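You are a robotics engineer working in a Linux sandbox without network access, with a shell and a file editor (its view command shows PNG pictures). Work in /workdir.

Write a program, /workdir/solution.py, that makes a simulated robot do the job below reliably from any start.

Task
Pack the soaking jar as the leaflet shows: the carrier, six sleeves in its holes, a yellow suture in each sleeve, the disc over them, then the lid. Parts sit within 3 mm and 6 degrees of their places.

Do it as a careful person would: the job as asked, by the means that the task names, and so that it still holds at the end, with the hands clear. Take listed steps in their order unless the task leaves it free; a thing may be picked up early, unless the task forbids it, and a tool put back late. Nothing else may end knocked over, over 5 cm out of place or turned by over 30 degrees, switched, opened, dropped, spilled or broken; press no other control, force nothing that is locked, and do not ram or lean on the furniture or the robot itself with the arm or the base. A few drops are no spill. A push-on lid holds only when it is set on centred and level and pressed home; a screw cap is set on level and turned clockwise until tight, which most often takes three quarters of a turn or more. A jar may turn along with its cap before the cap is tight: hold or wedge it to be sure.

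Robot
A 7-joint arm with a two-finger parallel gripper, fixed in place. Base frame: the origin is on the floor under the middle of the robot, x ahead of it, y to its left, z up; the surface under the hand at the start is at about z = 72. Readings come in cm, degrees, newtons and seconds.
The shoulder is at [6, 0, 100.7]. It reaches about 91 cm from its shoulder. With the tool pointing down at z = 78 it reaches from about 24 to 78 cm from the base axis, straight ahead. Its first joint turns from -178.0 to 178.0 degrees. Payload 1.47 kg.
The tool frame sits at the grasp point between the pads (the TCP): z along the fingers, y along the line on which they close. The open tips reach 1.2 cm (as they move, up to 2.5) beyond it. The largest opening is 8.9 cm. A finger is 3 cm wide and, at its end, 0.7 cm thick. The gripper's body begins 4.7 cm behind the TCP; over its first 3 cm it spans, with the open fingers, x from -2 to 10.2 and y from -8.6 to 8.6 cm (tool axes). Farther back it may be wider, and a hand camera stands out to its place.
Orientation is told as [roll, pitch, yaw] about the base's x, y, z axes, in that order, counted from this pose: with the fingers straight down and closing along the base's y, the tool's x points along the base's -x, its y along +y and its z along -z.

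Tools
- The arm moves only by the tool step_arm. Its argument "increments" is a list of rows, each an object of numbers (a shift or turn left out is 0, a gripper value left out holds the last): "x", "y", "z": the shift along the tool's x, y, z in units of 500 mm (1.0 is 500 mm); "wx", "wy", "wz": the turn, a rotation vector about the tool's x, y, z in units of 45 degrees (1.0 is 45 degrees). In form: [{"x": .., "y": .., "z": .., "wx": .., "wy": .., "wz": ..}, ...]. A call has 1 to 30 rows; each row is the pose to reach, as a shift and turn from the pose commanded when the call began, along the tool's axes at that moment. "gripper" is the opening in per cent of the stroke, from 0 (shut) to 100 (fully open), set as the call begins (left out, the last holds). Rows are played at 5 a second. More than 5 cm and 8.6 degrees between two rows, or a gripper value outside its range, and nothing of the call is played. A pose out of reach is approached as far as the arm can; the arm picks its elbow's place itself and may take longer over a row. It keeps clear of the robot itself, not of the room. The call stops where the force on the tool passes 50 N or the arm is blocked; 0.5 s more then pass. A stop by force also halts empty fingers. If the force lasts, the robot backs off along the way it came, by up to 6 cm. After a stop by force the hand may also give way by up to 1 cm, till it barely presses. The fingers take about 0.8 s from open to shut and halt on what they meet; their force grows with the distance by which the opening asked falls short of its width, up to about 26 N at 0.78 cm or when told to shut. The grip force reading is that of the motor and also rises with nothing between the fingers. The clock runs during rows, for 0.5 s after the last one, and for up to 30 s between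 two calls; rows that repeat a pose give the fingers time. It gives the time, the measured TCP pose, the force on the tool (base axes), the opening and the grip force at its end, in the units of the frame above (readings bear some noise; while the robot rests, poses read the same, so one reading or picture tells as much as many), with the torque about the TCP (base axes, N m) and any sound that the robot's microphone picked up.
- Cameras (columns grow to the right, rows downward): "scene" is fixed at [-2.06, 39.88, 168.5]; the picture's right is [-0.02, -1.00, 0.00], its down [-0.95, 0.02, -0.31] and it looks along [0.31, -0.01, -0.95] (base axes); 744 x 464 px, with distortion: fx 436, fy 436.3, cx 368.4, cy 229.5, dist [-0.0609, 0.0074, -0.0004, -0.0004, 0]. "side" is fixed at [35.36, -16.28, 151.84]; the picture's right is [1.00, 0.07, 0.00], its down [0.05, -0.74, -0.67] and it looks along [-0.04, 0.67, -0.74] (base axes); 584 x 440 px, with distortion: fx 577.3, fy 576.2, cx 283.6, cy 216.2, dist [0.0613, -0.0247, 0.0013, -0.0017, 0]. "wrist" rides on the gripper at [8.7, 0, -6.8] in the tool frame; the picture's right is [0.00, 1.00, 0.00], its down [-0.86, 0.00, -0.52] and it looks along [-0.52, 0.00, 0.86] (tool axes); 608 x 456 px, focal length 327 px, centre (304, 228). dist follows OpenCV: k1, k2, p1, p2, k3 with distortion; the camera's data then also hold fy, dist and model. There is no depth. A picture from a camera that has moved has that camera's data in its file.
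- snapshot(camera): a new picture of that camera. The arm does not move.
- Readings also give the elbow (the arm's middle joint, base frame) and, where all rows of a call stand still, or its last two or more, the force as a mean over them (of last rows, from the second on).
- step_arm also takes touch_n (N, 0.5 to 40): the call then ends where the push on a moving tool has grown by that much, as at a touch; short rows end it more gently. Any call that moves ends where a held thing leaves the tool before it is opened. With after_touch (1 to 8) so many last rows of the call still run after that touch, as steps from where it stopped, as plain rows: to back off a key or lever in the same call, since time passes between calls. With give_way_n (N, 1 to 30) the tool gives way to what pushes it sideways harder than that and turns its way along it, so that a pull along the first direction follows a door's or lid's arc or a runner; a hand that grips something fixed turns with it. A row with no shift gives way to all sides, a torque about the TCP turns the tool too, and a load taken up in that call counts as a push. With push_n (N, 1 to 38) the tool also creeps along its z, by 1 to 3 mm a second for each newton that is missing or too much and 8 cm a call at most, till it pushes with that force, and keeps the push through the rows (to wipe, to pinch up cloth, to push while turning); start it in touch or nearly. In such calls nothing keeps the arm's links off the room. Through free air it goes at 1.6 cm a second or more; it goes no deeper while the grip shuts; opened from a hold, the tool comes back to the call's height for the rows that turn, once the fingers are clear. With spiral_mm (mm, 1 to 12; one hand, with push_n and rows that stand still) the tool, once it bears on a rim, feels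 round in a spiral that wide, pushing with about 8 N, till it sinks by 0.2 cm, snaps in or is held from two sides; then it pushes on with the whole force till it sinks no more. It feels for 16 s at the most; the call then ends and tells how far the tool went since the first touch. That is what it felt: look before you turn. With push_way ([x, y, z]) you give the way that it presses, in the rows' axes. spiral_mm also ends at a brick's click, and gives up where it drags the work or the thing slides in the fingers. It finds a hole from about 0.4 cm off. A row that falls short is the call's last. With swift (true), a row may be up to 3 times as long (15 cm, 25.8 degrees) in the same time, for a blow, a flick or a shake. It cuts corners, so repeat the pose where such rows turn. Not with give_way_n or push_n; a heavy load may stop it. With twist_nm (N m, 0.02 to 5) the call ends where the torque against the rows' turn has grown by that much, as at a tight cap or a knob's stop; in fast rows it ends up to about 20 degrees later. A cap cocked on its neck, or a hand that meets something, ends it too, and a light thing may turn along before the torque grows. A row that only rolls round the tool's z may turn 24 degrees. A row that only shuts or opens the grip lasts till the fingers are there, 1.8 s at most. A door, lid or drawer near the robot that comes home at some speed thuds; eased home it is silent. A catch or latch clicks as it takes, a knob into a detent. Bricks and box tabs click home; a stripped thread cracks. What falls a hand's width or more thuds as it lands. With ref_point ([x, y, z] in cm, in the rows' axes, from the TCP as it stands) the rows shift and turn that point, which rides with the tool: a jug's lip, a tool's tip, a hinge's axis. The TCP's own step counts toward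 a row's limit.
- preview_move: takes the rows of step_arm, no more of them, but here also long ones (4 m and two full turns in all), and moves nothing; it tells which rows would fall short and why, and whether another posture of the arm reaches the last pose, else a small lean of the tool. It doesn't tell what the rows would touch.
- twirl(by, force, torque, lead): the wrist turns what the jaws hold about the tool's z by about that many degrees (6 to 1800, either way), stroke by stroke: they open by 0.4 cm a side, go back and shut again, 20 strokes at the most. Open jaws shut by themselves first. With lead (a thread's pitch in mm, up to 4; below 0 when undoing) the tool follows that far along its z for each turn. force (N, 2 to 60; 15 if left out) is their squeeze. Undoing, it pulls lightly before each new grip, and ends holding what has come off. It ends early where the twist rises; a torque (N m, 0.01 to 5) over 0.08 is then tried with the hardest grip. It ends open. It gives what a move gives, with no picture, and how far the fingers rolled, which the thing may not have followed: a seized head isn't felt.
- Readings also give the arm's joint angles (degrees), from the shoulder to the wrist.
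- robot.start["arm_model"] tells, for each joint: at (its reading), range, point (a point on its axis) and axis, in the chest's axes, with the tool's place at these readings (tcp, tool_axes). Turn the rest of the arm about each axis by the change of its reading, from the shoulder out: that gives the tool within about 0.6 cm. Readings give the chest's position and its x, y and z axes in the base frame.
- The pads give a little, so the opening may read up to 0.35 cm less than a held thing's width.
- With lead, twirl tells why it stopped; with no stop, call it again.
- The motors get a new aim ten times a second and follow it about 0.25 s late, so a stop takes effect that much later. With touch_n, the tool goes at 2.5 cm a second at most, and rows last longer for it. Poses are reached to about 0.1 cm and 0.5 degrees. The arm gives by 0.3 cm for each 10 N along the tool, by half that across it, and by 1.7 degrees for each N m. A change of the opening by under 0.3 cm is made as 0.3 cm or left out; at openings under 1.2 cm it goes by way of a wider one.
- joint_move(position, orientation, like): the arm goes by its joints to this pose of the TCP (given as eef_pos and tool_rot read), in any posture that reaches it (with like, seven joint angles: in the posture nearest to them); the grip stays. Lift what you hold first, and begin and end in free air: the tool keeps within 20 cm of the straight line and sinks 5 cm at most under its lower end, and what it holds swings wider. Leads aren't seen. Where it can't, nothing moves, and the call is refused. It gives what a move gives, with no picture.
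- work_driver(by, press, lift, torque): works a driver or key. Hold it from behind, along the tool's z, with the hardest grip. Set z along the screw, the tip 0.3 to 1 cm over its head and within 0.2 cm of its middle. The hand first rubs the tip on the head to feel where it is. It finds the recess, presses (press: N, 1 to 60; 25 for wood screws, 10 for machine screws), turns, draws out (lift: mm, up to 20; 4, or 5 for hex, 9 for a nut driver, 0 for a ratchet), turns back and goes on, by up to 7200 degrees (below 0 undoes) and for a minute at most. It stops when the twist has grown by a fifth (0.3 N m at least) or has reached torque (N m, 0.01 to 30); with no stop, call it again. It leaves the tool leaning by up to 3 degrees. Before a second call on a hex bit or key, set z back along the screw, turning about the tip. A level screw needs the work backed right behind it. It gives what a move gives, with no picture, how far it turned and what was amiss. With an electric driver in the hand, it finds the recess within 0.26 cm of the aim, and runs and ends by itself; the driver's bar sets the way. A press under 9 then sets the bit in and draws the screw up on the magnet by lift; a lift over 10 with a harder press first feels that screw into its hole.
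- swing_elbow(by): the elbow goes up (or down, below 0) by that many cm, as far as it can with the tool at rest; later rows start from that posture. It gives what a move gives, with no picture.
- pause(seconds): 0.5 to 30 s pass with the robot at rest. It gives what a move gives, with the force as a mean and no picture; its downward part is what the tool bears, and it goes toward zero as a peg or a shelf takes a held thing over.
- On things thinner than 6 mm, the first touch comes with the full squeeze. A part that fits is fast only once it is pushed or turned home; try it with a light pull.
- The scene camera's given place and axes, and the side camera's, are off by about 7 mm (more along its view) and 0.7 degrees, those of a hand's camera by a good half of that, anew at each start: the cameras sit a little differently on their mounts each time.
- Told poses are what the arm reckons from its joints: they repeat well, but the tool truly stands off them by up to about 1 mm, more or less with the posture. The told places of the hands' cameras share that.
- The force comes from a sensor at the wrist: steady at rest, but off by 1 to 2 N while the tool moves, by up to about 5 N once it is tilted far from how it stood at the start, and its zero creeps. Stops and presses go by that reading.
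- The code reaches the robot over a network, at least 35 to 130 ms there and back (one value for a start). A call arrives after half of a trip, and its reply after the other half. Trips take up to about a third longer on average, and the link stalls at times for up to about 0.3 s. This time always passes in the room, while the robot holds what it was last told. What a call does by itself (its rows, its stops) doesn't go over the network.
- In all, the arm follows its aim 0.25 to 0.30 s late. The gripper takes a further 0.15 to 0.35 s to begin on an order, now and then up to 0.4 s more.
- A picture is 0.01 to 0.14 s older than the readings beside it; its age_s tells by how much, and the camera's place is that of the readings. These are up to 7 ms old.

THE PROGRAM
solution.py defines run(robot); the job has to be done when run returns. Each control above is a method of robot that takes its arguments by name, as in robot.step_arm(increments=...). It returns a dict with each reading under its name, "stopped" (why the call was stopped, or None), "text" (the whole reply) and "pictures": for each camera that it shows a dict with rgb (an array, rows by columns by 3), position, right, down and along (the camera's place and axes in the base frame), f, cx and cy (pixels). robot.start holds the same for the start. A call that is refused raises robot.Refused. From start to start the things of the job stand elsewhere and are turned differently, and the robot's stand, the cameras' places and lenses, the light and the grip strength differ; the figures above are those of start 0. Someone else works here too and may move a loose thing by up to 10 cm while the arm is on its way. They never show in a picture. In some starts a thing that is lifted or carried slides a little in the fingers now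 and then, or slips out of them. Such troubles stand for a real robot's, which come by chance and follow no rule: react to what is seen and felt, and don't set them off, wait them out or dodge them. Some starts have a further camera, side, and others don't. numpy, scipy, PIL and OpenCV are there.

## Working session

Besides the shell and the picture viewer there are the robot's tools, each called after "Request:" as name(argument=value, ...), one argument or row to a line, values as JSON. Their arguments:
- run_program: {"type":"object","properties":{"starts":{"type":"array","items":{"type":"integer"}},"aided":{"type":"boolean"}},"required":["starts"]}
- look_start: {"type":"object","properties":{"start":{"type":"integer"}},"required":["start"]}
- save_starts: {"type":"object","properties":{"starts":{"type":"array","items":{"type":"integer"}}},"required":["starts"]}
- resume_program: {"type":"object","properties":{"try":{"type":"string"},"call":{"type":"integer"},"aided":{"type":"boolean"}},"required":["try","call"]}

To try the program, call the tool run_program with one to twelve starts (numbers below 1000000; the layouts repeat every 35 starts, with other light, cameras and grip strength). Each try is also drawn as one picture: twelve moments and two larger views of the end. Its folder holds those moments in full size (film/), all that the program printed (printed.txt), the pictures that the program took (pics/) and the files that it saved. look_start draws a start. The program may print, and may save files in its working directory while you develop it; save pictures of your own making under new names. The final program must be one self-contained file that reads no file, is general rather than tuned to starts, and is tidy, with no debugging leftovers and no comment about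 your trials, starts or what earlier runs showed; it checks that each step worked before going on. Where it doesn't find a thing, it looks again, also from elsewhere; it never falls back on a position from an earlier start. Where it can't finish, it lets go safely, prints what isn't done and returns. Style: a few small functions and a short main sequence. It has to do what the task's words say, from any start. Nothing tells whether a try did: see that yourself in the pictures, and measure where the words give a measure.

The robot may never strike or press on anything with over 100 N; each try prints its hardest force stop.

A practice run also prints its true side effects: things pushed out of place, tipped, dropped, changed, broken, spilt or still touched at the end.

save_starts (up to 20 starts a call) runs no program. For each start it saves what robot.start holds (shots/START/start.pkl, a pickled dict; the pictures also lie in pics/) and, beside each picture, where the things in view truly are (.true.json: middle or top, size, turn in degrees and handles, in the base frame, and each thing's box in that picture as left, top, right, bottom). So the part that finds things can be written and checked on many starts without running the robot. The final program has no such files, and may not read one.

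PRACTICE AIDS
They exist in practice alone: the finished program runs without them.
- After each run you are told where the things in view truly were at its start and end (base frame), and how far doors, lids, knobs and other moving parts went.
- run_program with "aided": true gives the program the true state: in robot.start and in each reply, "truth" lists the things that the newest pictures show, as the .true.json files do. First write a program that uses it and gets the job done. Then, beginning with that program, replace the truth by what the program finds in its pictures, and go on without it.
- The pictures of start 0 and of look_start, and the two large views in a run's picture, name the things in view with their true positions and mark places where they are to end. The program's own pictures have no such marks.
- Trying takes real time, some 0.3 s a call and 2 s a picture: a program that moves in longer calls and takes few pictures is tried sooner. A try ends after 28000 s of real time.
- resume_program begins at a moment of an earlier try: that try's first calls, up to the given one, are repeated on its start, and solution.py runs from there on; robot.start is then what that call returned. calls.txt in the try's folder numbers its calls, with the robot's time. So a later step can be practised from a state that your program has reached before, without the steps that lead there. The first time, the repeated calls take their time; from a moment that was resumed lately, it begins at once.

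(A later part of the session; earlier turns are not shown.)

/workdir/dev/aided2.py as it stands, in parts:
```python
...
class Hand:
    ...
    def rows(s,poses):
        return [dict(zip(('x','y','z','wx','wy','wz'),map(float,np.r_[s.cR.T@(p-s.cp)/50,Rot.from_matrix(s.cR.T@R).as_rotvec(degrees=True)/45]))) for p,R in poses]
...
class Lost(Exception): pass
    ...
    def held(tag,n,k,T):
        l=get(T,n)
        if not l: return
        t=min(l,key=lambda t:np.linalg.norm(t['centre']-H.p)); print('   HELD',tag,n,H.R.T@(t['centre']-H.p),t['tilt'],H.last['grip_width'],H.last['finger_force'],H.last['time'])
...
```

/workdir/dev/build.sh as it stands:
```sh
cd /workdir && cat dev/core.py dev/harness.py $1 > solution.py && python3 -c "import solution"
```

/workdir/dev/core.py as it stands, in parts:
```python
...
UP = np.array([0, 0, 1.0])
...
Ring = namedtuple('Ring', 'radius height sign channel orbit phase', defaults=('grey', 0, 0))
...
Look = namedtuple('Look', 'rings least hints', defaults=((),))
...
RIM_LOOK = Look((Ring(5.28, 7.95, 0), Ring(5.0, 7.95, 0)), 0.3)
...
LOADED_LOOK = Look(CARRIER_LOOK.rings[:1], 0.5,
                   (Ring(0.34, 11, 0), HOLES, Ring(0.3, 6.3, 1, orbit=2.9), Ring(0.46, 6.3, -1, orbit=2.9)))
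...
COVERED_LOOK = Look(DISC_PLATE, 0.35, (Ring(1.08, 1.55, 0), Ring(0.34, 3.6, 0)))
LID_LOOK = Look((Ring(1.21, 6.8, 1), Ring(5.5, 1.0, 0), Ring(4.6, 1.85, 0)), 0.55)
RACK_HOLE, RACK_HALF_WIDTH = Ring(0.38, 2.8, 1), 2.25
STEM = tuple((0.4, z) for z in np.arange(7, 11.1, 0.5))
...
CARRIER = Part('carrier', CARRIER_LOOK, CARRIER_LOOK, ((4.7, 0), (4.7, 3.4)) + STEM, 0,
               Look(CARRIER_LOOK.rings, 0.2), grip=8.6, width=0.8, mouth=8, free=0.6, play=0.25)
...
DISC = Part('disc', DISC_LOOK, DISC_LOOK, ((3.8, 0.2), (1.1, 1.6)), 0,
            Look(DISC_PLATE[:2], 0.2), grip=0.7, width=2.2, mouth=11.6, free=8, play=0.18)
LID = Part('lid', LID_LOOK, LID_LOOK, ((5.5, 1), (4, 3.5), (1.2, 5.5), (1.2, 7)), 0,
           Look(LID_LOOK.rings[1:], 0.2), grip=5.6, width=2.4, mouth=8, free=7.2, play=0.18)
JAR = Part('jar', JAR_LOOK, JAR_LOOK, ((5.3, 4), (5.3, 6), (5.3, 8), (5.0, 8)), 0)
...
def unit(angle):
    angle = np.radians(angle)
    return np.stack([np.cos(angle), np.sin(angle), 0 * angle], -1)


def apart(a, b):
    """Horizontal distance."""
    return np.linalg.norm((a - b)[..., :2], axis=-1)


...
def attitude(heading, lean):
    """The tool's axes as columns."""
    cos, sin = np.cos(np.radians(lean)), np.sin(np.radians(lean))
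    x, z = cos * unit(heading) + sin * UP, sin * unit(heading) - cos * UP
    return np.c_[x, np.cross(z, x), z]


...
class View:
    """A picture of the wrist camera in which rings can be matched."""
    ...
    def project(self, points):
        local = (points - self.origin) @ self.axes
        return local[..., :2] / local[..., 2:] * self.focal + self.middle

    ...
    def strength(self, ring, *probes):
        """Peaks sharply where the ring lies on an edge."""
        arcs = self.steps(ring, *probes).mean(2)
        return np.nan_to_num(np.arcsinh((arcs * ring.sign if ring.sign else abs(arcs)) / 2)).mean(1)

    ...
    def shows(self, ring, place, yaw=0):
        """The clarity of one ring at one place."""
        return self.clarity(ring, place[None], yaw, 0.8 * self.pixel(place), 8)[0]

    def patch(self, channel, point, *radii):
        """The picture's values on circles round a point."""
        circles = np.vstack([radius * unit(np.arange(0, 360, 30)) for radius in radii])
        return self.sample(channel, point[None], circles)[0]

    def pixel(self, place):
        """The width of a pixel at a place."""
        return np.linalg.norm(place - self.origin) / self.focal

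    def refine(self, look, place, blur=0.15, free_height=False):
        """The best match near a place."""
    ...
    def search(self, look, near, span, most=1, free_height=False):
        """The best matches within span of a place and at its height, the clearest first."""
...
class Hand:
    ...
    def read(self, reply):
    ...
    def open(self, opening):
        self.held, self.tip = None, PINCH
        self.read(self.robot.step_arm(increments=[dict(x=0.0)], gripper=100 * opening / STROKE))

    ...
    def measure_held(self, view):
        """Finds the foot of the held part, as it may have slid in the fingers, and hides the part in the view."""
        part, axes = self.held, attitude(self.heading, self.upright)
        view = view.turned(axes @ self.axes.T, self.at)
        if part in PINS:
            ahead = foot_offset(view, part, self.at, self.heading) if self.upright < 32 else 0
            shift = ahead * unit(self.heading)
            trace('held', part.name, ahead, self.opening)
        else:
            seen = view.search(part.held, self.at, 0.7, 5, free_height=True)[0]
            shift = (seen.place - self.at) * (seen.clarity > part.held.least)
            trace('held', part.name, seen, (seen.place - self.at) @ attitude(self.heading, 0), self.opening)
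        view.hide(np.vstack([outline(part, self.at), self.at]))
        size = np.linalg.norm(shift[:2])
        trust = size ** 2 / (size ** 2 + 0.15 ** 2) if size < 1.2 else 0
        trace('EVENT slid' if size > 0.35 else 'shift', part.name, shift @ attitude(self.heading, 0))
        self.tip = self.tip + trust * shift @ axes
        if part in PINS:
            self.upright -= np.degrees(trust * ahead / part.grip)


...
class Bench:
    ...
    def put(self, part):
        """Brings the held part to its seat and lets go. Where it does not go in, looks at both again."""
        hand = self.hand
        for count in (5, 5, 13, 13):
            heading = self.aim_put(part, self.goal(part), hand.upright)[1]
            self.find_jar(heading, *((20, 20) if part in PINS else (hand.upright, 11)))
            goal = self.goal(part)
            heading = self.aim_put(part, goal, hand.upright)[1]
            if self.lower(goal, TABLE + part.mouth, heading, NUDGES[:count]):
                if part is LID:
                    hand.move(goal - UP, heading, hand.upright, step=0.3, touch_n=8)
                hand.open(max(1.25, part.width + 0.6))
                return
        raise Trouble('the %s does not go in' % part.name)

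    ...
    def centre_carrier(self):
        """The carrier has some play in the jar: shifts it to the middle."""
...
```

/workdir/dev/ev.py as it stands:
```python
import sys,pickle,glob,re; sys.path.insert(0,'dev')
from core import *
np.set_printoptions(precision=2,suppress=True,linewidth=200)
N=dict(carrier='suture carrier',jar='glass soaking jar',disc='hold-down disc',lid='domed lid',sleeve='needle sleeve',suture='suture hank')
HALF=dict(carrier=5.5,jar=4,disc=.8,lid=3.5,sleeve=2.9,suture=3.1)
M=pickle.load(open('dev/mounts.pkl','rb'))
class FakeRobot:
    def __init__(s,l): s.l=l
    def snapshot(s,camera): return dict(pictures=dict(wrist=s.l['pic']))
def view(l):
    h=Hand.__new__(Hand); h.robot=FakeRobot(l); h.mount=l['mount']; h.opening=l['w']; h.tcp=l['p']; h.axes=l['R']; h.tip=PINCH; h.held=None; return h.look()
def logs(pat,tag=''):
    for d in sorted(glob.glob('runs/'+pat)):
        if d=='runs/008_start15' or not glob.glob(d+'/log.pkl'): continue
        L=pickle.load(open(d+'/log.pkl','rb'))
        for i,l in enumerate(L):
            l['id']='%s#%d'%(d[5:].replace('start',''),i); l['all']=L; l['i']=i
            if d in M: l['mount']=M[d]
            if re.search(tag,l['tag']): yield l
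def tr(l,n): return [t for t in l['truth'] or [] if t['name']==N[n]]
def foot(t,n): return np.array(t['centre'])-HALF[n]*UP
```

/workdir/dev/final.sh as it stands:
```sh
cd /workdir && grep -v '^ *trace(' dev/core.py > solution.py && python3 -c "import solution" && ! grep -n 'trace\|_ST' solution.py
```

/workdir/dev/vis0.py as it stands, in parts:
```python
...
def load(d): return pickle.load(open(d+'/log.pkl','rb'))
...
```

```bash
cd /workdir && sh dev/build.sh && tail -3 solution.py | cut -c1-100
```

```text
    finally:
        for l in _LOG: l['notes'] = [tuple(tuple(x) if isinstance(x, tuple) else x for x in a) for a
        _pk.dump(_LOG, open('log.pkl', 'wb')); print('real %.0f s, %d pictures' % (_time.time() - t0
```

Request:
run_program(
  starts=[88],
  aided=true,
)

```text
start 88: the program ran to its end; ended at 697 s after 344 calls; force stops 0; side effects: none; picture: runs/036_start88/film.png
truly, at the start (base frame, cm): suture carrier middle [19.8, 63.2, 77.5], turned -155.0 degrees; needle sleeve middle [14.6, 51.3, 75.5], turned -54.0 degrees; needle sleeve middle [16.4, 48.9, 75.5], turned -54.0 degrees; needle sleeve middle [18.1, 46.4, 75.5], turned -54.0 degrees; needle sleeve middle [19.9, 44.0, 75.5], turned -54.0 degrees; needle sleeve middle [21.6, 41.5, 75.5], turned -54.0 degrees; needle sleeve middle [23.3, 39.1, 75.5], turned -54.0 degrees; suture hank middle [32.3, 33.7, 75.7], turned -36.0 degrees; suture hank middle [34.8, 32.0, 75.7], turned -36.0 degrees; suture hank middle [37.2, 30.2, 75.7], turned -36.0 degrees; suture hank middle [39.6, 28.5, 75.7], turned -36.0 degrees; suture hank middle [42.1, 26.8, 75.7], turned -36.0 degrees; suture hank middle [44.5, 25.0, 75.7], turned -36.0 degrees; hold-down disc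 middle [31.3, 70.4, 72.8], turned 152.0 degrees; glass soaking jar middle [35.6, 49.3, 76.0], turned 119.0 degrees; domed lid middle [53.4, 32.8, 75.5], turned -164.0 degrees
truly, at the end (base frame, cm): suture carrier middle [35.7, 49.3, 78.1], turned -146.0 degrees; needle sleeve middle [35.4, 52.2, 76.0], turned -97.0 degrees; needle sleeve middle [38.1, 51.0, 76.0], turned 147.0 degrees; needle sleeve middle [38.2, 48.1, 76.0], turned 147.0 degrees; needle sleeve middle [33.0, 50.6, 76.0], turned -78.0 degrees; needle sleeve middle [33.3, 47.7, 76.0], turned -33.0 degrees; needle sleeve middle [35.9, 46.5, 76.0], turned -80.0 degrees; suture hank middle [33.2, 47.7, 76.4], turned -6.0 degrees; suture hank middle [35.5, 52.2, 76.4], turned 131.0 degrees; suture hank middle [35.9, 46.4, 76.4], turned 98.0 degrees; suture hank middle [33.0, 50.6, 76.4], turned 147.0 degrees; suture hank middle [38.2, 48.1, 76.4], turned 12.0 degrees; suture hank middle [38.1, 51.0, 76.4], turned 80.0 degrees; hold-down disc middle [35.7, 49.3, 80.8], turned 165.0 degrees; glass soaking jar middle [35.6, 49.3, 76.0], turned 119.0 degrees; domed lid middle [35.6, 49.3, 82.7], turned -175.0 degrees
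real 833 s, 61 pictures
```

```bash
cd /workdir && tail -22 runs/036_start88/out.txt | cut -c1-170; cat runs/035_start88/pics/365_wrist.json; cat > dev/re88.py <<'EOF'
from ev import *
import json
L=pickle.load(open('runs/036_start88/log.pkl','rb')); m=L[-1]['mount']; print(m)
fs=sorted(glob.glob('runs/035_start88/pics/*_wrist.png'),key=lambda p:int(p.split('/')[-1].split('_')[0]))
for f in fs[-24:]:
    p=json.load(open(f[:-3]+'json')); p['rgb']=cv2.imread(f)[:,:,::-1].copy()
    v=View(p,m); j=np.array([35.65,49.35,72]); 
    px=v.project(j+8*UP)
    if not(100<px[0]<500 and 40<px[1]<300): continue
    r=v.search(RIM_LOOK,j,0.4)[0]; c=v.search(LOADED_LOOK,j+.6*UP,1.5,3)[0]; d=v.search(COVERED_LOOK,j+8*UP,1.5,3)[0]; li=v.search(LID_LOOK,j+7.2*UP,1.5,3)[0]
    print(f[-13:-10],px.round(),'rim %.2f'%r.clarity,r.place[:2],'car %.2f'%c.clarity,c.place[:2],'disc %.2f'%d.clarity,d.place[:2],'lid %.2f'%li.clarity,li.place[:2])
EOF
python3 dev/re88.py
```

```text
 630.4 #54 c301 held disc <0.26 [34.81 39.83 84.87] 45.6> [-0.14 -0.1  -0.04] 2.17
 630.4 #54 c301 shift disc [-0.14 -0.1  -0.04]
 630.4 #54 c301 jar <0.97 [35.95 49.47 72.6 ] 34.2> [0.05 0.02 0.  ] [0.97 0.75 0.27 0.84 0.61]
 641.3 #54 c306 down disc 0 0 [0.03 0.05 0.02] 2.17
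 645.4 #55 c310 done disc <0.60 [36.02 49.45 80.  ] 45.2> [ 0.07 -0.02  0.  ] [0.91 0.46 0.85 0.83 0.53]
 647.5 #56 c312 jar <0.61 [36.02 49.43 80.  ] 45.3> [ 0.   -0.02  0.  ] [0.91 0.47 0.85 0.83 0.47]
 647.5 #56 c312 centre [35.76 49.35 72.6 ] [0.27 0.08 0.  ]
 647.5 #56 c312 plan [ 0.49 78.73 21.  ]
 656.5 #56 c318 at carrier None [ 0.01  0.05 -0.02]
 657.9 #56 c319 gripped carrier 0.77
 665.6 #57 c326 jar <0.59 [35.77 49.39 80.  ] 45.5> [-0.25 -0.04  0.  ] [0.86 0.49 0.71 0.84 0.83]
 665.6 #57 c326 centre [35.73 49.35 72.6 ] [0.04 0.04 0.  ]
 665.6 #57 c326 plan [ 0.48 69.73 21.  ]
 669.0 #58 c328 take lid <0.92 [53.53 32.73 72.  ] 0.6> [-0.05 -0.25  0.  ]
 669.0 #58 c328 plan [ 0.48 69.55 21.  ]
 676.9 #58 c332 at lid None [-0.   -0.01  0.05]
 678.1 #58 c333 gripped lid 2.42
 682.9 #59 c336 held lid <0.28 [30.22 40.36 84.83] 0.5> [ 0.01 -0.03  0.08] 2.42
 682.9 #59 c336 shift lid [ 0.01 -0.03  0.08]
 682.9 #59 c336 jar <0.56 [35.87 49.46 80.  ] 46.2> [0.1  0.07 0.  ] [0.76 0.47 0.71 0.59 0.55]
 690.6 #59 c339 down lid 0 0 [0.01 0.08 0.01] 2.42
 694.6 #60 c343 done lid <0.72 [35.6  49.33 79.2 ] -0.4> [-0.16 -0.04  0.  ] [0.83 0.71 0.7 ]
{"position": [35.96, 49.64, 96.75], "right": [0.9945, -0.1052, -0.0034], "down": [-0.1025, -0.9748, 0.198], "along": [-0.0241, -0.1966, -0.9802], "f": 326.7, "cx": 304.0, "cy": 228.0, "age_s": 0.031}[-0.06  0.14  0.09 -0.19  1.18 -0.15]
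230 [293. 166.] rim 0.67 [35.77 49.37] car 0.97 [35.89 49.53] disc 0.20 [35.89 49.51] lid 0.26 [36.17 48.91]
241 [297. 165.] rim 0.79 [35.76 49.35] car 0.98 [35.92 49.56] disc 0.20 [35.9  49.56] lid 0.31 [35.04 49.31]
249 [298. 166.] rim 0.68 [35.69 49.42] car 0.98 [35.82 49.59] disc 0.15 [35.8  49.56] lid 0.22 [36.12 48.95]
264 [293. 163.] rim 0.86 [35.74 49.36] car 0.98 [35.91 49.57] disc 0.18 [35.95 49.44] lid 0.20 [36.11 48.99]
274 [290. 158.] rim 0.69 [35.77 49.34] car 0.98 [35.9 49.5] disc 0.21 [35.98 49.54] lid 0.17 [36.37 49.2 ]
284 [302. 163.] rim 0.69 [35.72 49.38] car 0.98 [35.88 49.54] disc 0.22 [35.88 49.55] lid 0.30 [35.03 49.38]
294 [304. 163.] rim 0.73 [35.73 49.42] car 0.98 [35.87 49.61] disc 0.18 [35.83 49.57] lid 0.15 [36.06 49.27]
306 [296. 157.] rim 0.81 [35.68 49.38] car 0.99 [35.83 49.58] disc 0.20 [35.83 49.59] lid 0.20 [35.34 49.64]
314 [295. 153.] rim 0.81 [35.7  49.32] car 0.98 [35.85 49.52] disc 0.19 [35.86 49.48] lid 0.18 [35.32 49.91]
328 [304. 160.] rim 0.73 [35.67 49.31] car 0.98 [35.84 49.51] disc 0.22 [35.83 49.53] lid 0.27 [35.01 49.33]
336 [304. 157.] rim 0.70 [35.75 49.41] car 0.95 [35.91 49.59] disc 0.22 [35.87 49.59] lid 0.21 [35.12 49.25]
349 [294.  95.] rim 0.49 [35.78 49.37] car 0.97 [35.89 49.57] disc 0.29 [35.89 48.77] lid 0.20 [35.04 47.69]
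365 [294. 164.] rim 0.69 [35.71 49.37] car 0.35 [35.73 49.42] disc 0.67 [35.82 49.4 ] lid 0.11 [36.08 48.56]
367 [294. 160.] rim 0.65 [35.78 49.36] car 0.39 [35.79 49.46] disc 0.56 [35.82 49.4 ] lid 0.08 [35.52 48.05]
380 [297.  97.] rim 0.48 [35.84 49.46] car 0.50 [35.95 49.39] disc 0.60 [35.94 49.48] lid 0.23 [35.51 48.36]
400 [297.  97.] rim 0.50 [35.85 49.49] car 0.52 [35.95 49.5 ] disc 0.56 [35.97 49.58] lid 0.28 [35.46 48.51]
407 [294. 166.] rim 0.49 [35.73 49.31] car 0.27 [36.24 49.97] disc 0.17 [36.63 49.34] lid 0.77 [35.58 49.39]
```

```bash
cd /workdir && cat > dev/re88b.py <<'EOF'
from ev import *
import json
L=pickle.load(open('runs/036_start88/log.pkl','rb')); m=L[-1]['mount']; l=L[59]
def pose(p): return np.array(p['position']),np.c_[p['right'],p['down'],p['along']]
o0,A0=pose(l['pic']); relR=A0.T@l['R']; relp=(l['p']-o0)@A0
for n in (380,400):
    f='runs/035_start88/pics/%d_wrist.png'%n
    p=json.load(open(f[:-3]+'json')); p['rgb']=cv2.imread(f)[:,:,::-1].copy(); o,A=pose(p)
    k=dict(l,pic=p,R=A@relR,p=o+A@relp); v=view(k); at=k['p']+k['R']@l['tip']
    for s in v.search(LID.held,at,0.7,5,free_height=True): print(n,'%.2f'%s.clarity,(s.place-at)@attitude(l['h'],0))
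EOF
python3 dev/re88b.py; grep -c "blocked lid" runs/034*/out.txt runs/028*/out.txt | tr '\n' ' ' | sed 's/runs\///g; s/\/out.txt//g'; echo;  grep -c "blocked disc" runs/034*/out.txt runs/028*/out.txt | tr '\n' ' ' | sed 's/runs\///g; s/\/out.txt//g'
```

```text
380 0.29 [-0.62  0.02 -0.13]
380 0.29 [-0.63  0.03 -0.18]
380 0.27 [ 0.05 -0.03  0.11]
380 0.22 [-0.82 -0.01 -0.08]
380 0.15 [ 0.09  0.7  -0.04]
400 0.32 [ 0.11 -0.04  0.11]
400 0.29 [-0.56  0.02 -0.13]
400 0.28 [-0.55  0.01 -0.12]
400 0.26 [-0.7   0.07 -0.18]
400 0.13 [0.05 0.38 0.13]
034_start68:0 034_start69:0 034_start70:0 034_start71:0 034_start72:0 034_start73:10 034_start74:0 034_start75:0 034_start76:0 034_start77:0 034_start78:0 034_start79:0 028_start44:0 028_start45:0 028_start46:0 028_start47:0 028_start48:0 028_start49:0 028_start50:0 028_start51:0 028_start52:0 028_start53:0 028_start54:0 028_start55:0 
034_start68:0 034_start69:0 034_start70:4 034_start71:0 034_start72:0 034_start73:0 034_start74:0 034_start75:0 034_start76:0 034_start77:0 034_start78:0 034_start79:0 028_start44:0 028_start45:0 028_start46:0 028_start47:0 028_start48:0 028_start49:0 028_start50:2 028_start51:0 028_start52:0 028_start53:0 028_start54:0 028_start55:0 
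```

```bash
cd /workdir && cat > dev/lidset.py <<'EOF'
from ev import *
import json,core
core.trace=lambda *a:None
S=[]
for pat in ('02[0-9]*','03[0-9]*'):
  for l in logs(pat,'held lid'):
    t=tr(l,'lid')
    if not t: continue
    f=foot(t[0],'lid'); k={x:l[x] for x in ('pic','mount','w','p','R','h','id')}; k['f']=f; S.append(k)
L=pickle.load(open('runs/036_start88/log.pkl','rb')); l=L[59]
def pose(p): return np.array(p['position']),np.c_[p['right'],p['down'],p['along']]
o0,A0=pose(l['pic']); relR=A0.T@l['R']; relp=(l['p']-o0)@A0
for n in (380,400):
    f='runs/035_start88/pics/%d_wrist.png'%n
    p=json.load(open(f[:-3]+'json')); p['rgb']=cv2.imread(f)[:,:,::-1].copy(); o,A=pose(p)
    k=dict(pic=p,R=A@relR,p=o+A@relp,mount=l['mount'],w=l['w'],h=l['h'],id='035_88#%d'%n); k['f']=k['p']+k['R']@l['tip']; S.append(k)
for k in S:
    v=view(k); k['g']=v.refine(Look(LID.held.rings[:1],0),k['f'],0.08,True).place
pickle.dump(S,open('dev/lidset.pkl','wb'))
d=np.array([(k['g']-k['f'])@attitude(k['h'],0) for k in S]); print(len(S),d.mean(0),d.std(0))
V=[view(k) for k in S]
print('rows: height; cols: radius'); R=np.arange(3.6,5.71,0.1); print('    ',' '.join('%3.1f'%r for r in R))
for z in np.arange(0.6,3.3,0.2):
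    print('%3.1f '%z,' '.join('%3d'%(100*np.mean([v.shows(Ring(r,z,0),k['g']) for v,k in zip(V,S)])) for r in R))
R=np.arange(0.8,1.5,0.05);print('    ',' '.join('%4.2f'%r for r in R))
for z in np.arange(5.0,7.1,0.2):
    print('%3.1f '%z,' '.join('%4d'%(100*np.mean([v.shows(Ring(r,z,1),k['g']) for v,k in zip(V,S)])) for r in R))
im=cv2.resize(S[-2]['pic']['rgb'][150:400,170:440],None,fx=3.5,fy=3.5,interpolation=cv2.INTER_CUBIC); im2=im.copy(); v=V[-2];k=S[-2]
for sh,c in((0,(255,0,0)),(-.65,(0,255,0))):
  for r in LID_LOOK.rings:
    for q in v.project(k['g']+sh*unit(k['h'])+r.height*UP+r.radius*unit(np.arange(0,360,10))): cv2.circle(im2,tuple(int(x*3.5+1) for x in q-[170,150]),2,c,-1)
cv2.imwrite('dev/lid88.png',np.hstack([im,im2])[:,:,::-1])
EOF
python3 dev/lidset.py
```

```text
51 [-0.02  0.01  0.03] [0.08 0.07 0.06]
rows: height; cols: radius
     3.6 3.7 3.8 3.9 4.0 4.1 4.2 4.3 4.4 4.5 4.6 4.7 4.8 4.9 5.0 5.1 5.2 5.3 5.4 5.5 5.6 5.7
0.6   20  17  15  15  13  10  11  13  15  18  23  29  24  28  27  27  21   9  10  31  29   9
0.8   20  18  15  15  13  10  11  13  15  19  24  31  22  26  26  27  21   8  10  39  27   2
1.0   20  18  15  15  13  11  10  14  16  20  24  33  19  22  27  27  20   6  19  40  19   0
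1.2   20  19  16  15  13  11  10  14  16  22  26  33  17  21  27  26  19   5  28  39   7   0
1.4   20  19  16  14  14  12  10  14  18  23  27  32  10  22  26  26  18  10  30  32   5   0
1.6   19  19  16  14  14  11  11  14  20  26  26  30   8  23  27  25  16  15  29  23   5   0
1.8   19  19  17  14  14  12  11  14  21  28  26  22  11  24  27  24  19  17  23  19   4   0
2.0   19  19  18  14  14  13  12  13  23  27  25  14  14  22  25  22  23  16  18  17   4   0
2.2   19  19  18  15  14  14  12  13  25  27  20  14  14  21  24  25  22  14  16  15   4   0
2.4   18  19  19  15  14  15  12  13  25  26  15  13  15  20  24  26  20  12  14  14   4   0
2.6   18  18  19  16  14  15  13  14  26  22  13  13  15  18  26  25  19  11  12  13   5   0
2.8   18  19  19  16  14  14  14  16  23  18  12  12  15  19  26  23  17  11  11  12   4   0
3.0   19  18  18  16  15  15  15  15  20  17  12  10  15  20  24  21  16  11  10  12   5   1
3.2   17  18  17  16  16  14  15  15  17  17  11  10  16  19  22  20  15  10   9  12   5   1
     0.80 0.85 0.90 0.95 1.00 1.05 1.10 1.15 1.20 1.25 1.30 1.35 1.40 1.45
5.0     0    7    9    5   -5  -12  -12   -7   -3   -3   -3   -1    1    3
5.2    -5    0    5   10    8   -2  -11  -10   -4   -2   -1   -1    0    2
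5.4   -11   -6   -2    5   10    8    1   -7   -9   -4   -1    0    1    2
5.6   -16  -12   -7   -1    4    9    9    4   -4   -7   -2    2    3    3
5.8   -19  -16  -13   -7   -1    3    7    8    6    2   -1    0    3    6
6.0   -31  -24  -18  -13   -6    0    5    8    8    7    6    3    4   10
6.2   -30  -36  -31  -19   -8   -1    4    6    6    9   14   17   15   10
6.4   -17  -25  -34  -33  -21   -5    5    9   12   14   17   17   19   20
6.6   -14  -20  -23  -30  -30  -16    4   16   17   16   19   21   21   16
6.8     7   -7  -18  -17  -15  -13   -7   10   26   28   18    8    3    4
7.0    17   19   11   -4  -14    2   12   11    5    2    5    4    2    3
```

View /workdir/dev/lid88.png

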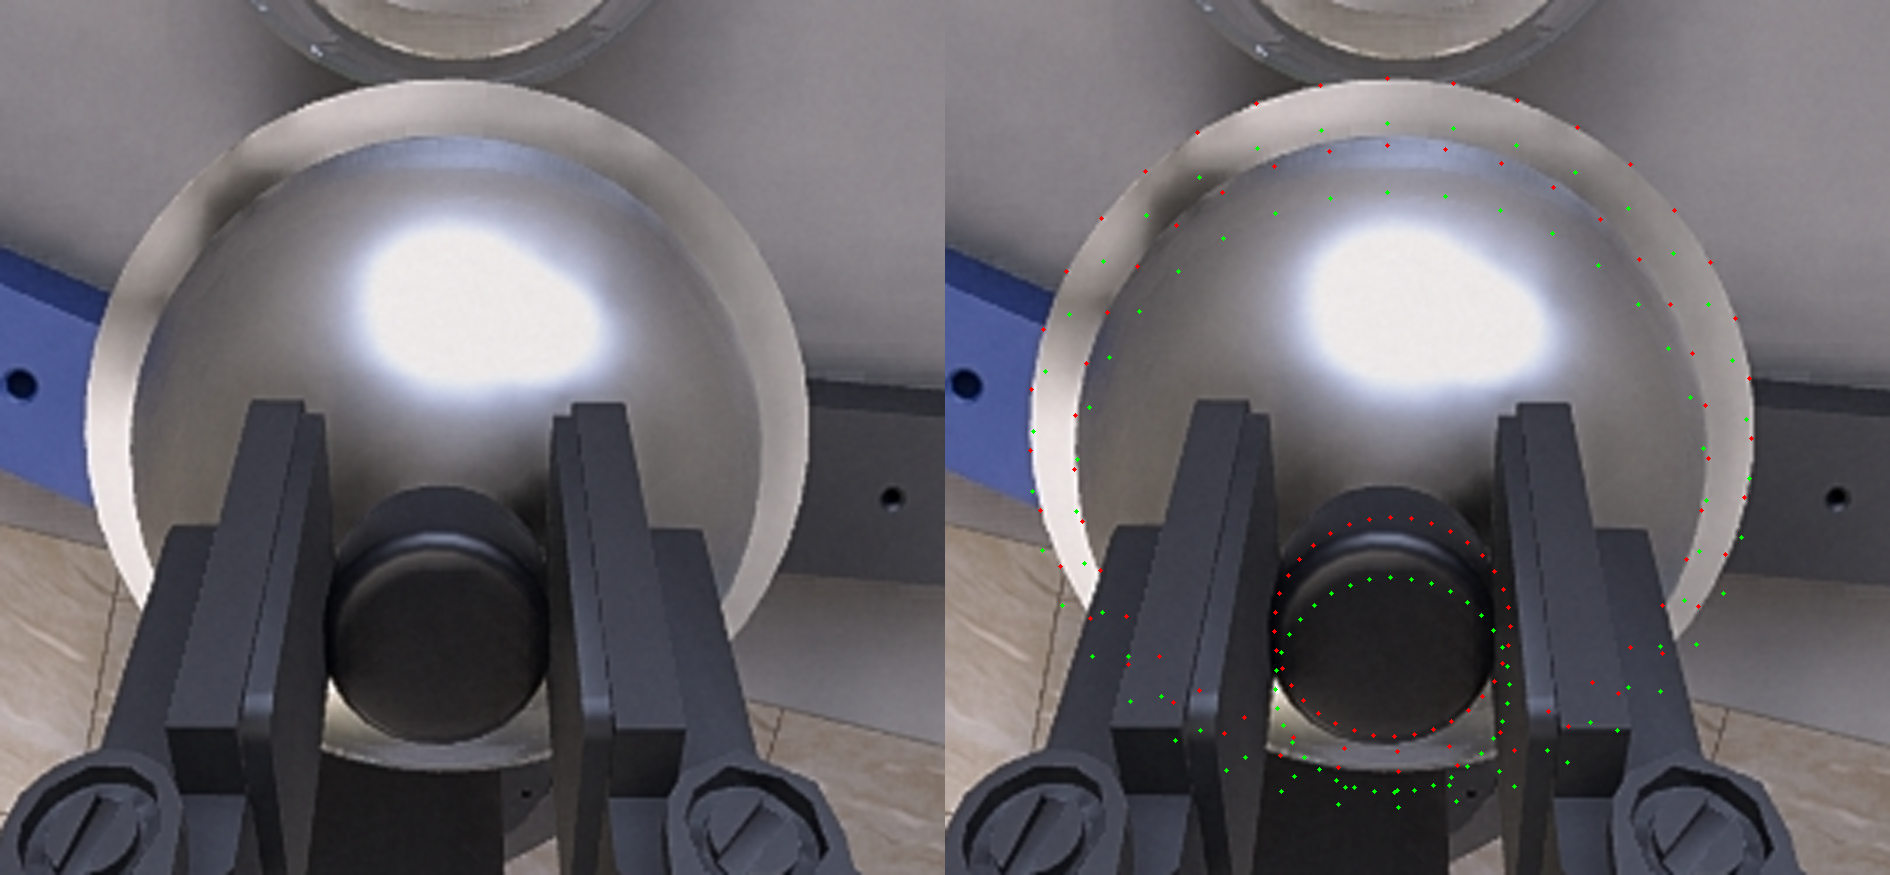

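```bash
cd /workdir && cat > dev/lidset2.py <<'EOF'
from ev import *
S=pickle.load(open('dev/lidset.pkl','rb')); V=[view(k) for k in S]
O,I,K=Ring(5.5,1.0,0),Ring(4.7,1.1,0),Ring(1.21,6.8,1)
looks=dict(old=LID.held,OI=Look((O,I),0),OIK=Look((O,I,K),0),OIhK=Look((O,I),0,(K,)))
import sys
for n in sys.argv[1:]:
    look=looks[n]; rows=[]
    for v,k in zip(V,S):
        for sh in (0,0.5,-0.5):
            F=v.search(look,k['f']+sh*unit(k['h']),0.7,5,free_height=True)
            good=[s.clarity for s in F if apart(s.place,k['f'])<0.33]; bad=[s.clarity for s in F if apart(s.place,k['f'])>=0.33]
            rows.append((max(good+[0]),max(bad+[0]),apart(F[0].place,k['f'])))
    a=np.array(rows); m=a[:,0]-a[:,1]
    print(n,'good',np.percentile(a[:,0],[0,5,50]),'bad',np.percentile(a[:,1],[50,95,100]),'margin',np.sort(m)[:8],'err',np.percentile(a[:,2],[50,90,100]))
EOF
(python3 dev/lidset2.py old OI & python3 dev/lidset2.py OIK OIhK; wait)
```

```text
old good [0.2  0.25 0.32] bad [0.23 0.3  0.31] margin [-0.01 -0.01 -0.01 -0.01  0.    0.    0.01  0.01] err [0.1  0.17 0.62]
OI good [0.19 0.25 0.35] bad [0.25 0.31 0.32] margin [-0.08 -0.06 -0.02 -0.02 -0.01 -0.01  0.01  0.01] err [0.11 0.2  0.53]
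OIK good [0.21 0.27 0.34] bad [0.19 0.26 0.29] margin [-0.05 -0.05  0.02  0.02  0.02  0.03  0.03  0.04] err [0.11 0.17 0.45]
OIhK good [0.21 0.25 0.35] bad [0.23 0.3  0.31] margin [-0.05 -0.05 -0.01 -0.    0.    0.01  0.01  0.01] err [0.11 0.17 0.46]
```

```bash
cd /workdir && cat > dev/lidset3.py <<'EOF'
from ev import *
S=pickle.load(open('dev/lidset.pkl','rb')); V=[view(k) for k in S]
O,I,K=Ring(5.5,1.0,0),Ring(4.7,1.1,0),Ring(1.21,6.8,1)
looks=dict(OI=Look((O,I),0),OIK=Look((O,I,K),0),OK=Look((O,K),0),OIK2=Look((O,I,Ring(1.23,6.8,1),Ring(1.23,6.0,1)),0))
import sys
for n in sys.argv[1:]:
    look=looks[n]; rows=[]
    for v,k in zip(V,S):
        for sh in (0,0.5,-0.5):
            F=v.search(look,k['f']+sh*unit(k['h']),0.7,5,free_height=True)
            st=[sum(v.strength(r,s.place[None],0,0.8*v.pixel(s.place),8)[0] for r in look.rings) for s in F]
            e=np.array([apart(s.place,k['f']) for s in F]); st=np.array(st); cl=np.array([s.clarity for s in F])
            rows.append((max(list(st[e<.33])+[0]),max(list(st[e>=.33])+[0]),e[st.argmax()],e[0],max(list(cl[e<.33])+[0])-max(list(cl[e>=.33])+[0])))
            if n=='OIK' and max(rows[-1][2:4])>0.3: print(k['id'],sh,[( (s.place-k['f'])@attitude(k['h'],0),round(s.clarity,2),round(float(x),2)) for s,x in zip(F,st)])
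    a=np.array(rows); m=a[:,0]/np.maximum(a[:,1],.1)
    print(n,'ratio',np.sort(m)[:12],'err by strength',np.percentile(a[:,2],[50,90,100]),'by clarity',np.percentile(a[:,3],[50,90,100]),np.sort(a[:,4])[:8])
EOF
(python3 dev/lidset3.py OI OK & python3 dev/lidset3.py OIK OIK2; wait)
```

```text
OI ratio [1.02 1.12 1.18 1.21 1.23 1.24 1.25 1.27 1.27 1.29 1.29 1.3 ] err by strength [0.11 0.16 0.21] by clarity [0.11 0.2  0.53] [-0.08 -0.06 -0.02 -0.02 -0.01 -0.01  0.01  0.01]
OK ratio [0.8  0.89 0.99 1.02 1.02 1.02 1.02 1.03 1.06 1.06 1.09 1.09] err by strength [0.11 0.18 1.5 ] by clarity [0.11 0.19 1.5 ] [-0.13 -0.12 -0.   -0.    0.    0.01  0.01  0.03]
034_69#67 0 [(array([-0.45, -0.03, -0.16]), np.float32(0.28), 2.8), (array([-0.39,  0.03, -0.24]), np.float32(0.26), 2.71), (array([-0.07,  0.01,  0.08]), np.float32(0.22), 3.54), (array([ 0.09, -0.23,  0.18]), np.float32(0.21), 2.46), (array([ 0.3 , -0.02, -0.17]), np.float32(0.15), 2.69)]
034_69#67 -0.5 [(array([-0.44, -0.03, -0.17]), np.float32(0.28), 2.8), (array([-0.07,  0.01,  0.09]), np.float32(0.22), 3.54), (array([ 0.1 , -0.22,  0.22]), np.float32(0.21), 2.53), (array([-0.57, -0.29, -0.01]), np.float32(0.2), 2.38), (array([ 0.33, -0.  , -0.23]), np.float32(0.12), 2.75)]
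OIK ratio [1.12 1.13 1.15 1.15 1.21 1.24 1.24 1.25 1.26 1.26 1.26 1.27] err by strength [0.11 0.17 0.21] by clarity [0.11 0.17 0.45] [-0.05 -0.05  0.02  0.02  0.02  0.03  0.03  0.04]
OIK2 ratio [0.87 0.89 0.98 0.99 1.05 1.07 1.07 1.07 1.08 1.08 1.09 1.1 ] err by strength [0.12 0.17 0.46] by clarity [0.13 0.43 0.72] [-0.09 -0.09 -0.08 -0.06 -0.05 -0.04 -0.04 -0.04]
```

```bash
cd /workdir && python3 - <<'EOF'
s=open('dev/core.py').read()
def rep(a,b):
    global s
    assert s.count(a)==1,a
    s=s.replace(a,b)
rep("""           Look(LID_LOOK.rings[1:], 0.2), grip=5.6,""","""           Look(LID_LOOK.rings[:2] + (LID_SEAM,), 0.2), grip=5.6,""")
rep("""RACK_HOLE, RACK_HALF_WIDTH""","""LID_SEAM = Ring(4.7, 1.1, 0)
RACK_HOLE, RACK_HALF_WIDTH""")
rep("""    def patch(self, channel""","""    def contrast(self, look, seen):
        \"\"\"How strong the edges are under the rings of a sighting.\"\"\"
        probes = seen.place[None], seen.yaw, 0.8 * self.pixel(seen.place), 8
        return sum(self.strength(ring, *probes)[0] for ring in look.rings)

    def patch(self, channel""")
rep("""            seen = view.search(part.held, self.at, 0.7, 5, free_height=True)[0]
""","""            matches = view.search(part.held, self.at, 0.7, 5, free_height=True)
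            seen = max(matches, key=lambda match: view.contrast(part.held, match))
""")
rep("""                if part is LID:
                    self.centre_carrier()""","""                if part in (DISC, LID):
                    self.centre_carrier()""")
open('dev/core.py','w').write(s)
EOF
awk 'length>120 && !/trace/' dev/core.py
cat > dev/heldall.py <<'EOF'
from ev import *
import core,sys
core.trace=lambda *a:None
n=sys.argv[1]; part=dict(lid=LID,disc=DISC,carrier=CARRIER)[n]; res=[]
for pat in ('02[0-9]*','03[0-9]*'):
  for l in logs(pat,'held '+n):
    t=tr(l,n)
    if not t: continue
    f=foot(t[0],n); v=view(l)
    for sh in (0,.45,-.45):
        F=v.search(part.held,f+sh*unit(l['h']),0.7,5,free_height=True); s=max(F,key=lambda m:v.contrast(part.held,m))
        res.append((s.clarity,apart(s.place,f),F[0].clarity,apart(F[0].place,f)))
        if max(res[-1][1],res[-1][3])>0.3: print(l['id'],n,sh,np.array(res[-1]))
a=np.array(res); print(n,len(a),'median',np.median(a,0),'max',a.max(0),'min',a.min(0))
EOF
(python3 dev/heldall.py disc & python3 dev/heldall.py carrier; wait)
```

```text
028_46#54 disc -0.45 [0.14 0.45 0.14 0.45]
disc 132 median [0.26 0.1  0.26 0.1 ] max [0.43 0.45 0.43 0.45] min [0.14 0.03 0.14 0.03]
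carrier 204 median [0.48 0.1  0.48 0.1 ] max [0.55 0.27 0.55 0.27] min [0.31 0.02 0.32 0.02]
```

```bash
cd /workdir && sh dev/final.sh; cp solution.py dev/final_v3.py; diff dev/final_v2.py solution.py
```

```text
49a50
> LID_SEAM = Ring(4.7, 1.1, 0)
64c65
<            Look(LID_LOOK.rings[1:], 0.2), grip=5.6, width=2.4, mouth=8, free=7.2, play=0.18)
---
>            Look(LID_LOOK.rings[:2] + (LID_SEAM,), 0.2), grip=5.6, width=2.4, mouth=8, free=7.2, play=0.18)
221a223,227
>     def contrast(self, look, seen):
>         """How strong the edges are under the rings of a sighting."""
>         probes = seen.place[None], seen.yaw, 0.8 * self.pixel(seen.place), 8
>         return sum(self.strength(ring, *probes)[0] for ring in look.rings)
> 
432c438,439
<             seen = view.search(part.held, self.at, 0.7, 5, free_height=True)[0]
---
>             matches = view.search(part.held, self.at, 0.7, 5, free_height=True)
>             seen = max(matches, key=lambda match: view.contrast(part.held, match))
785c792
<                 if part is LID:
---
>                 if part in (DISC, LID):
```

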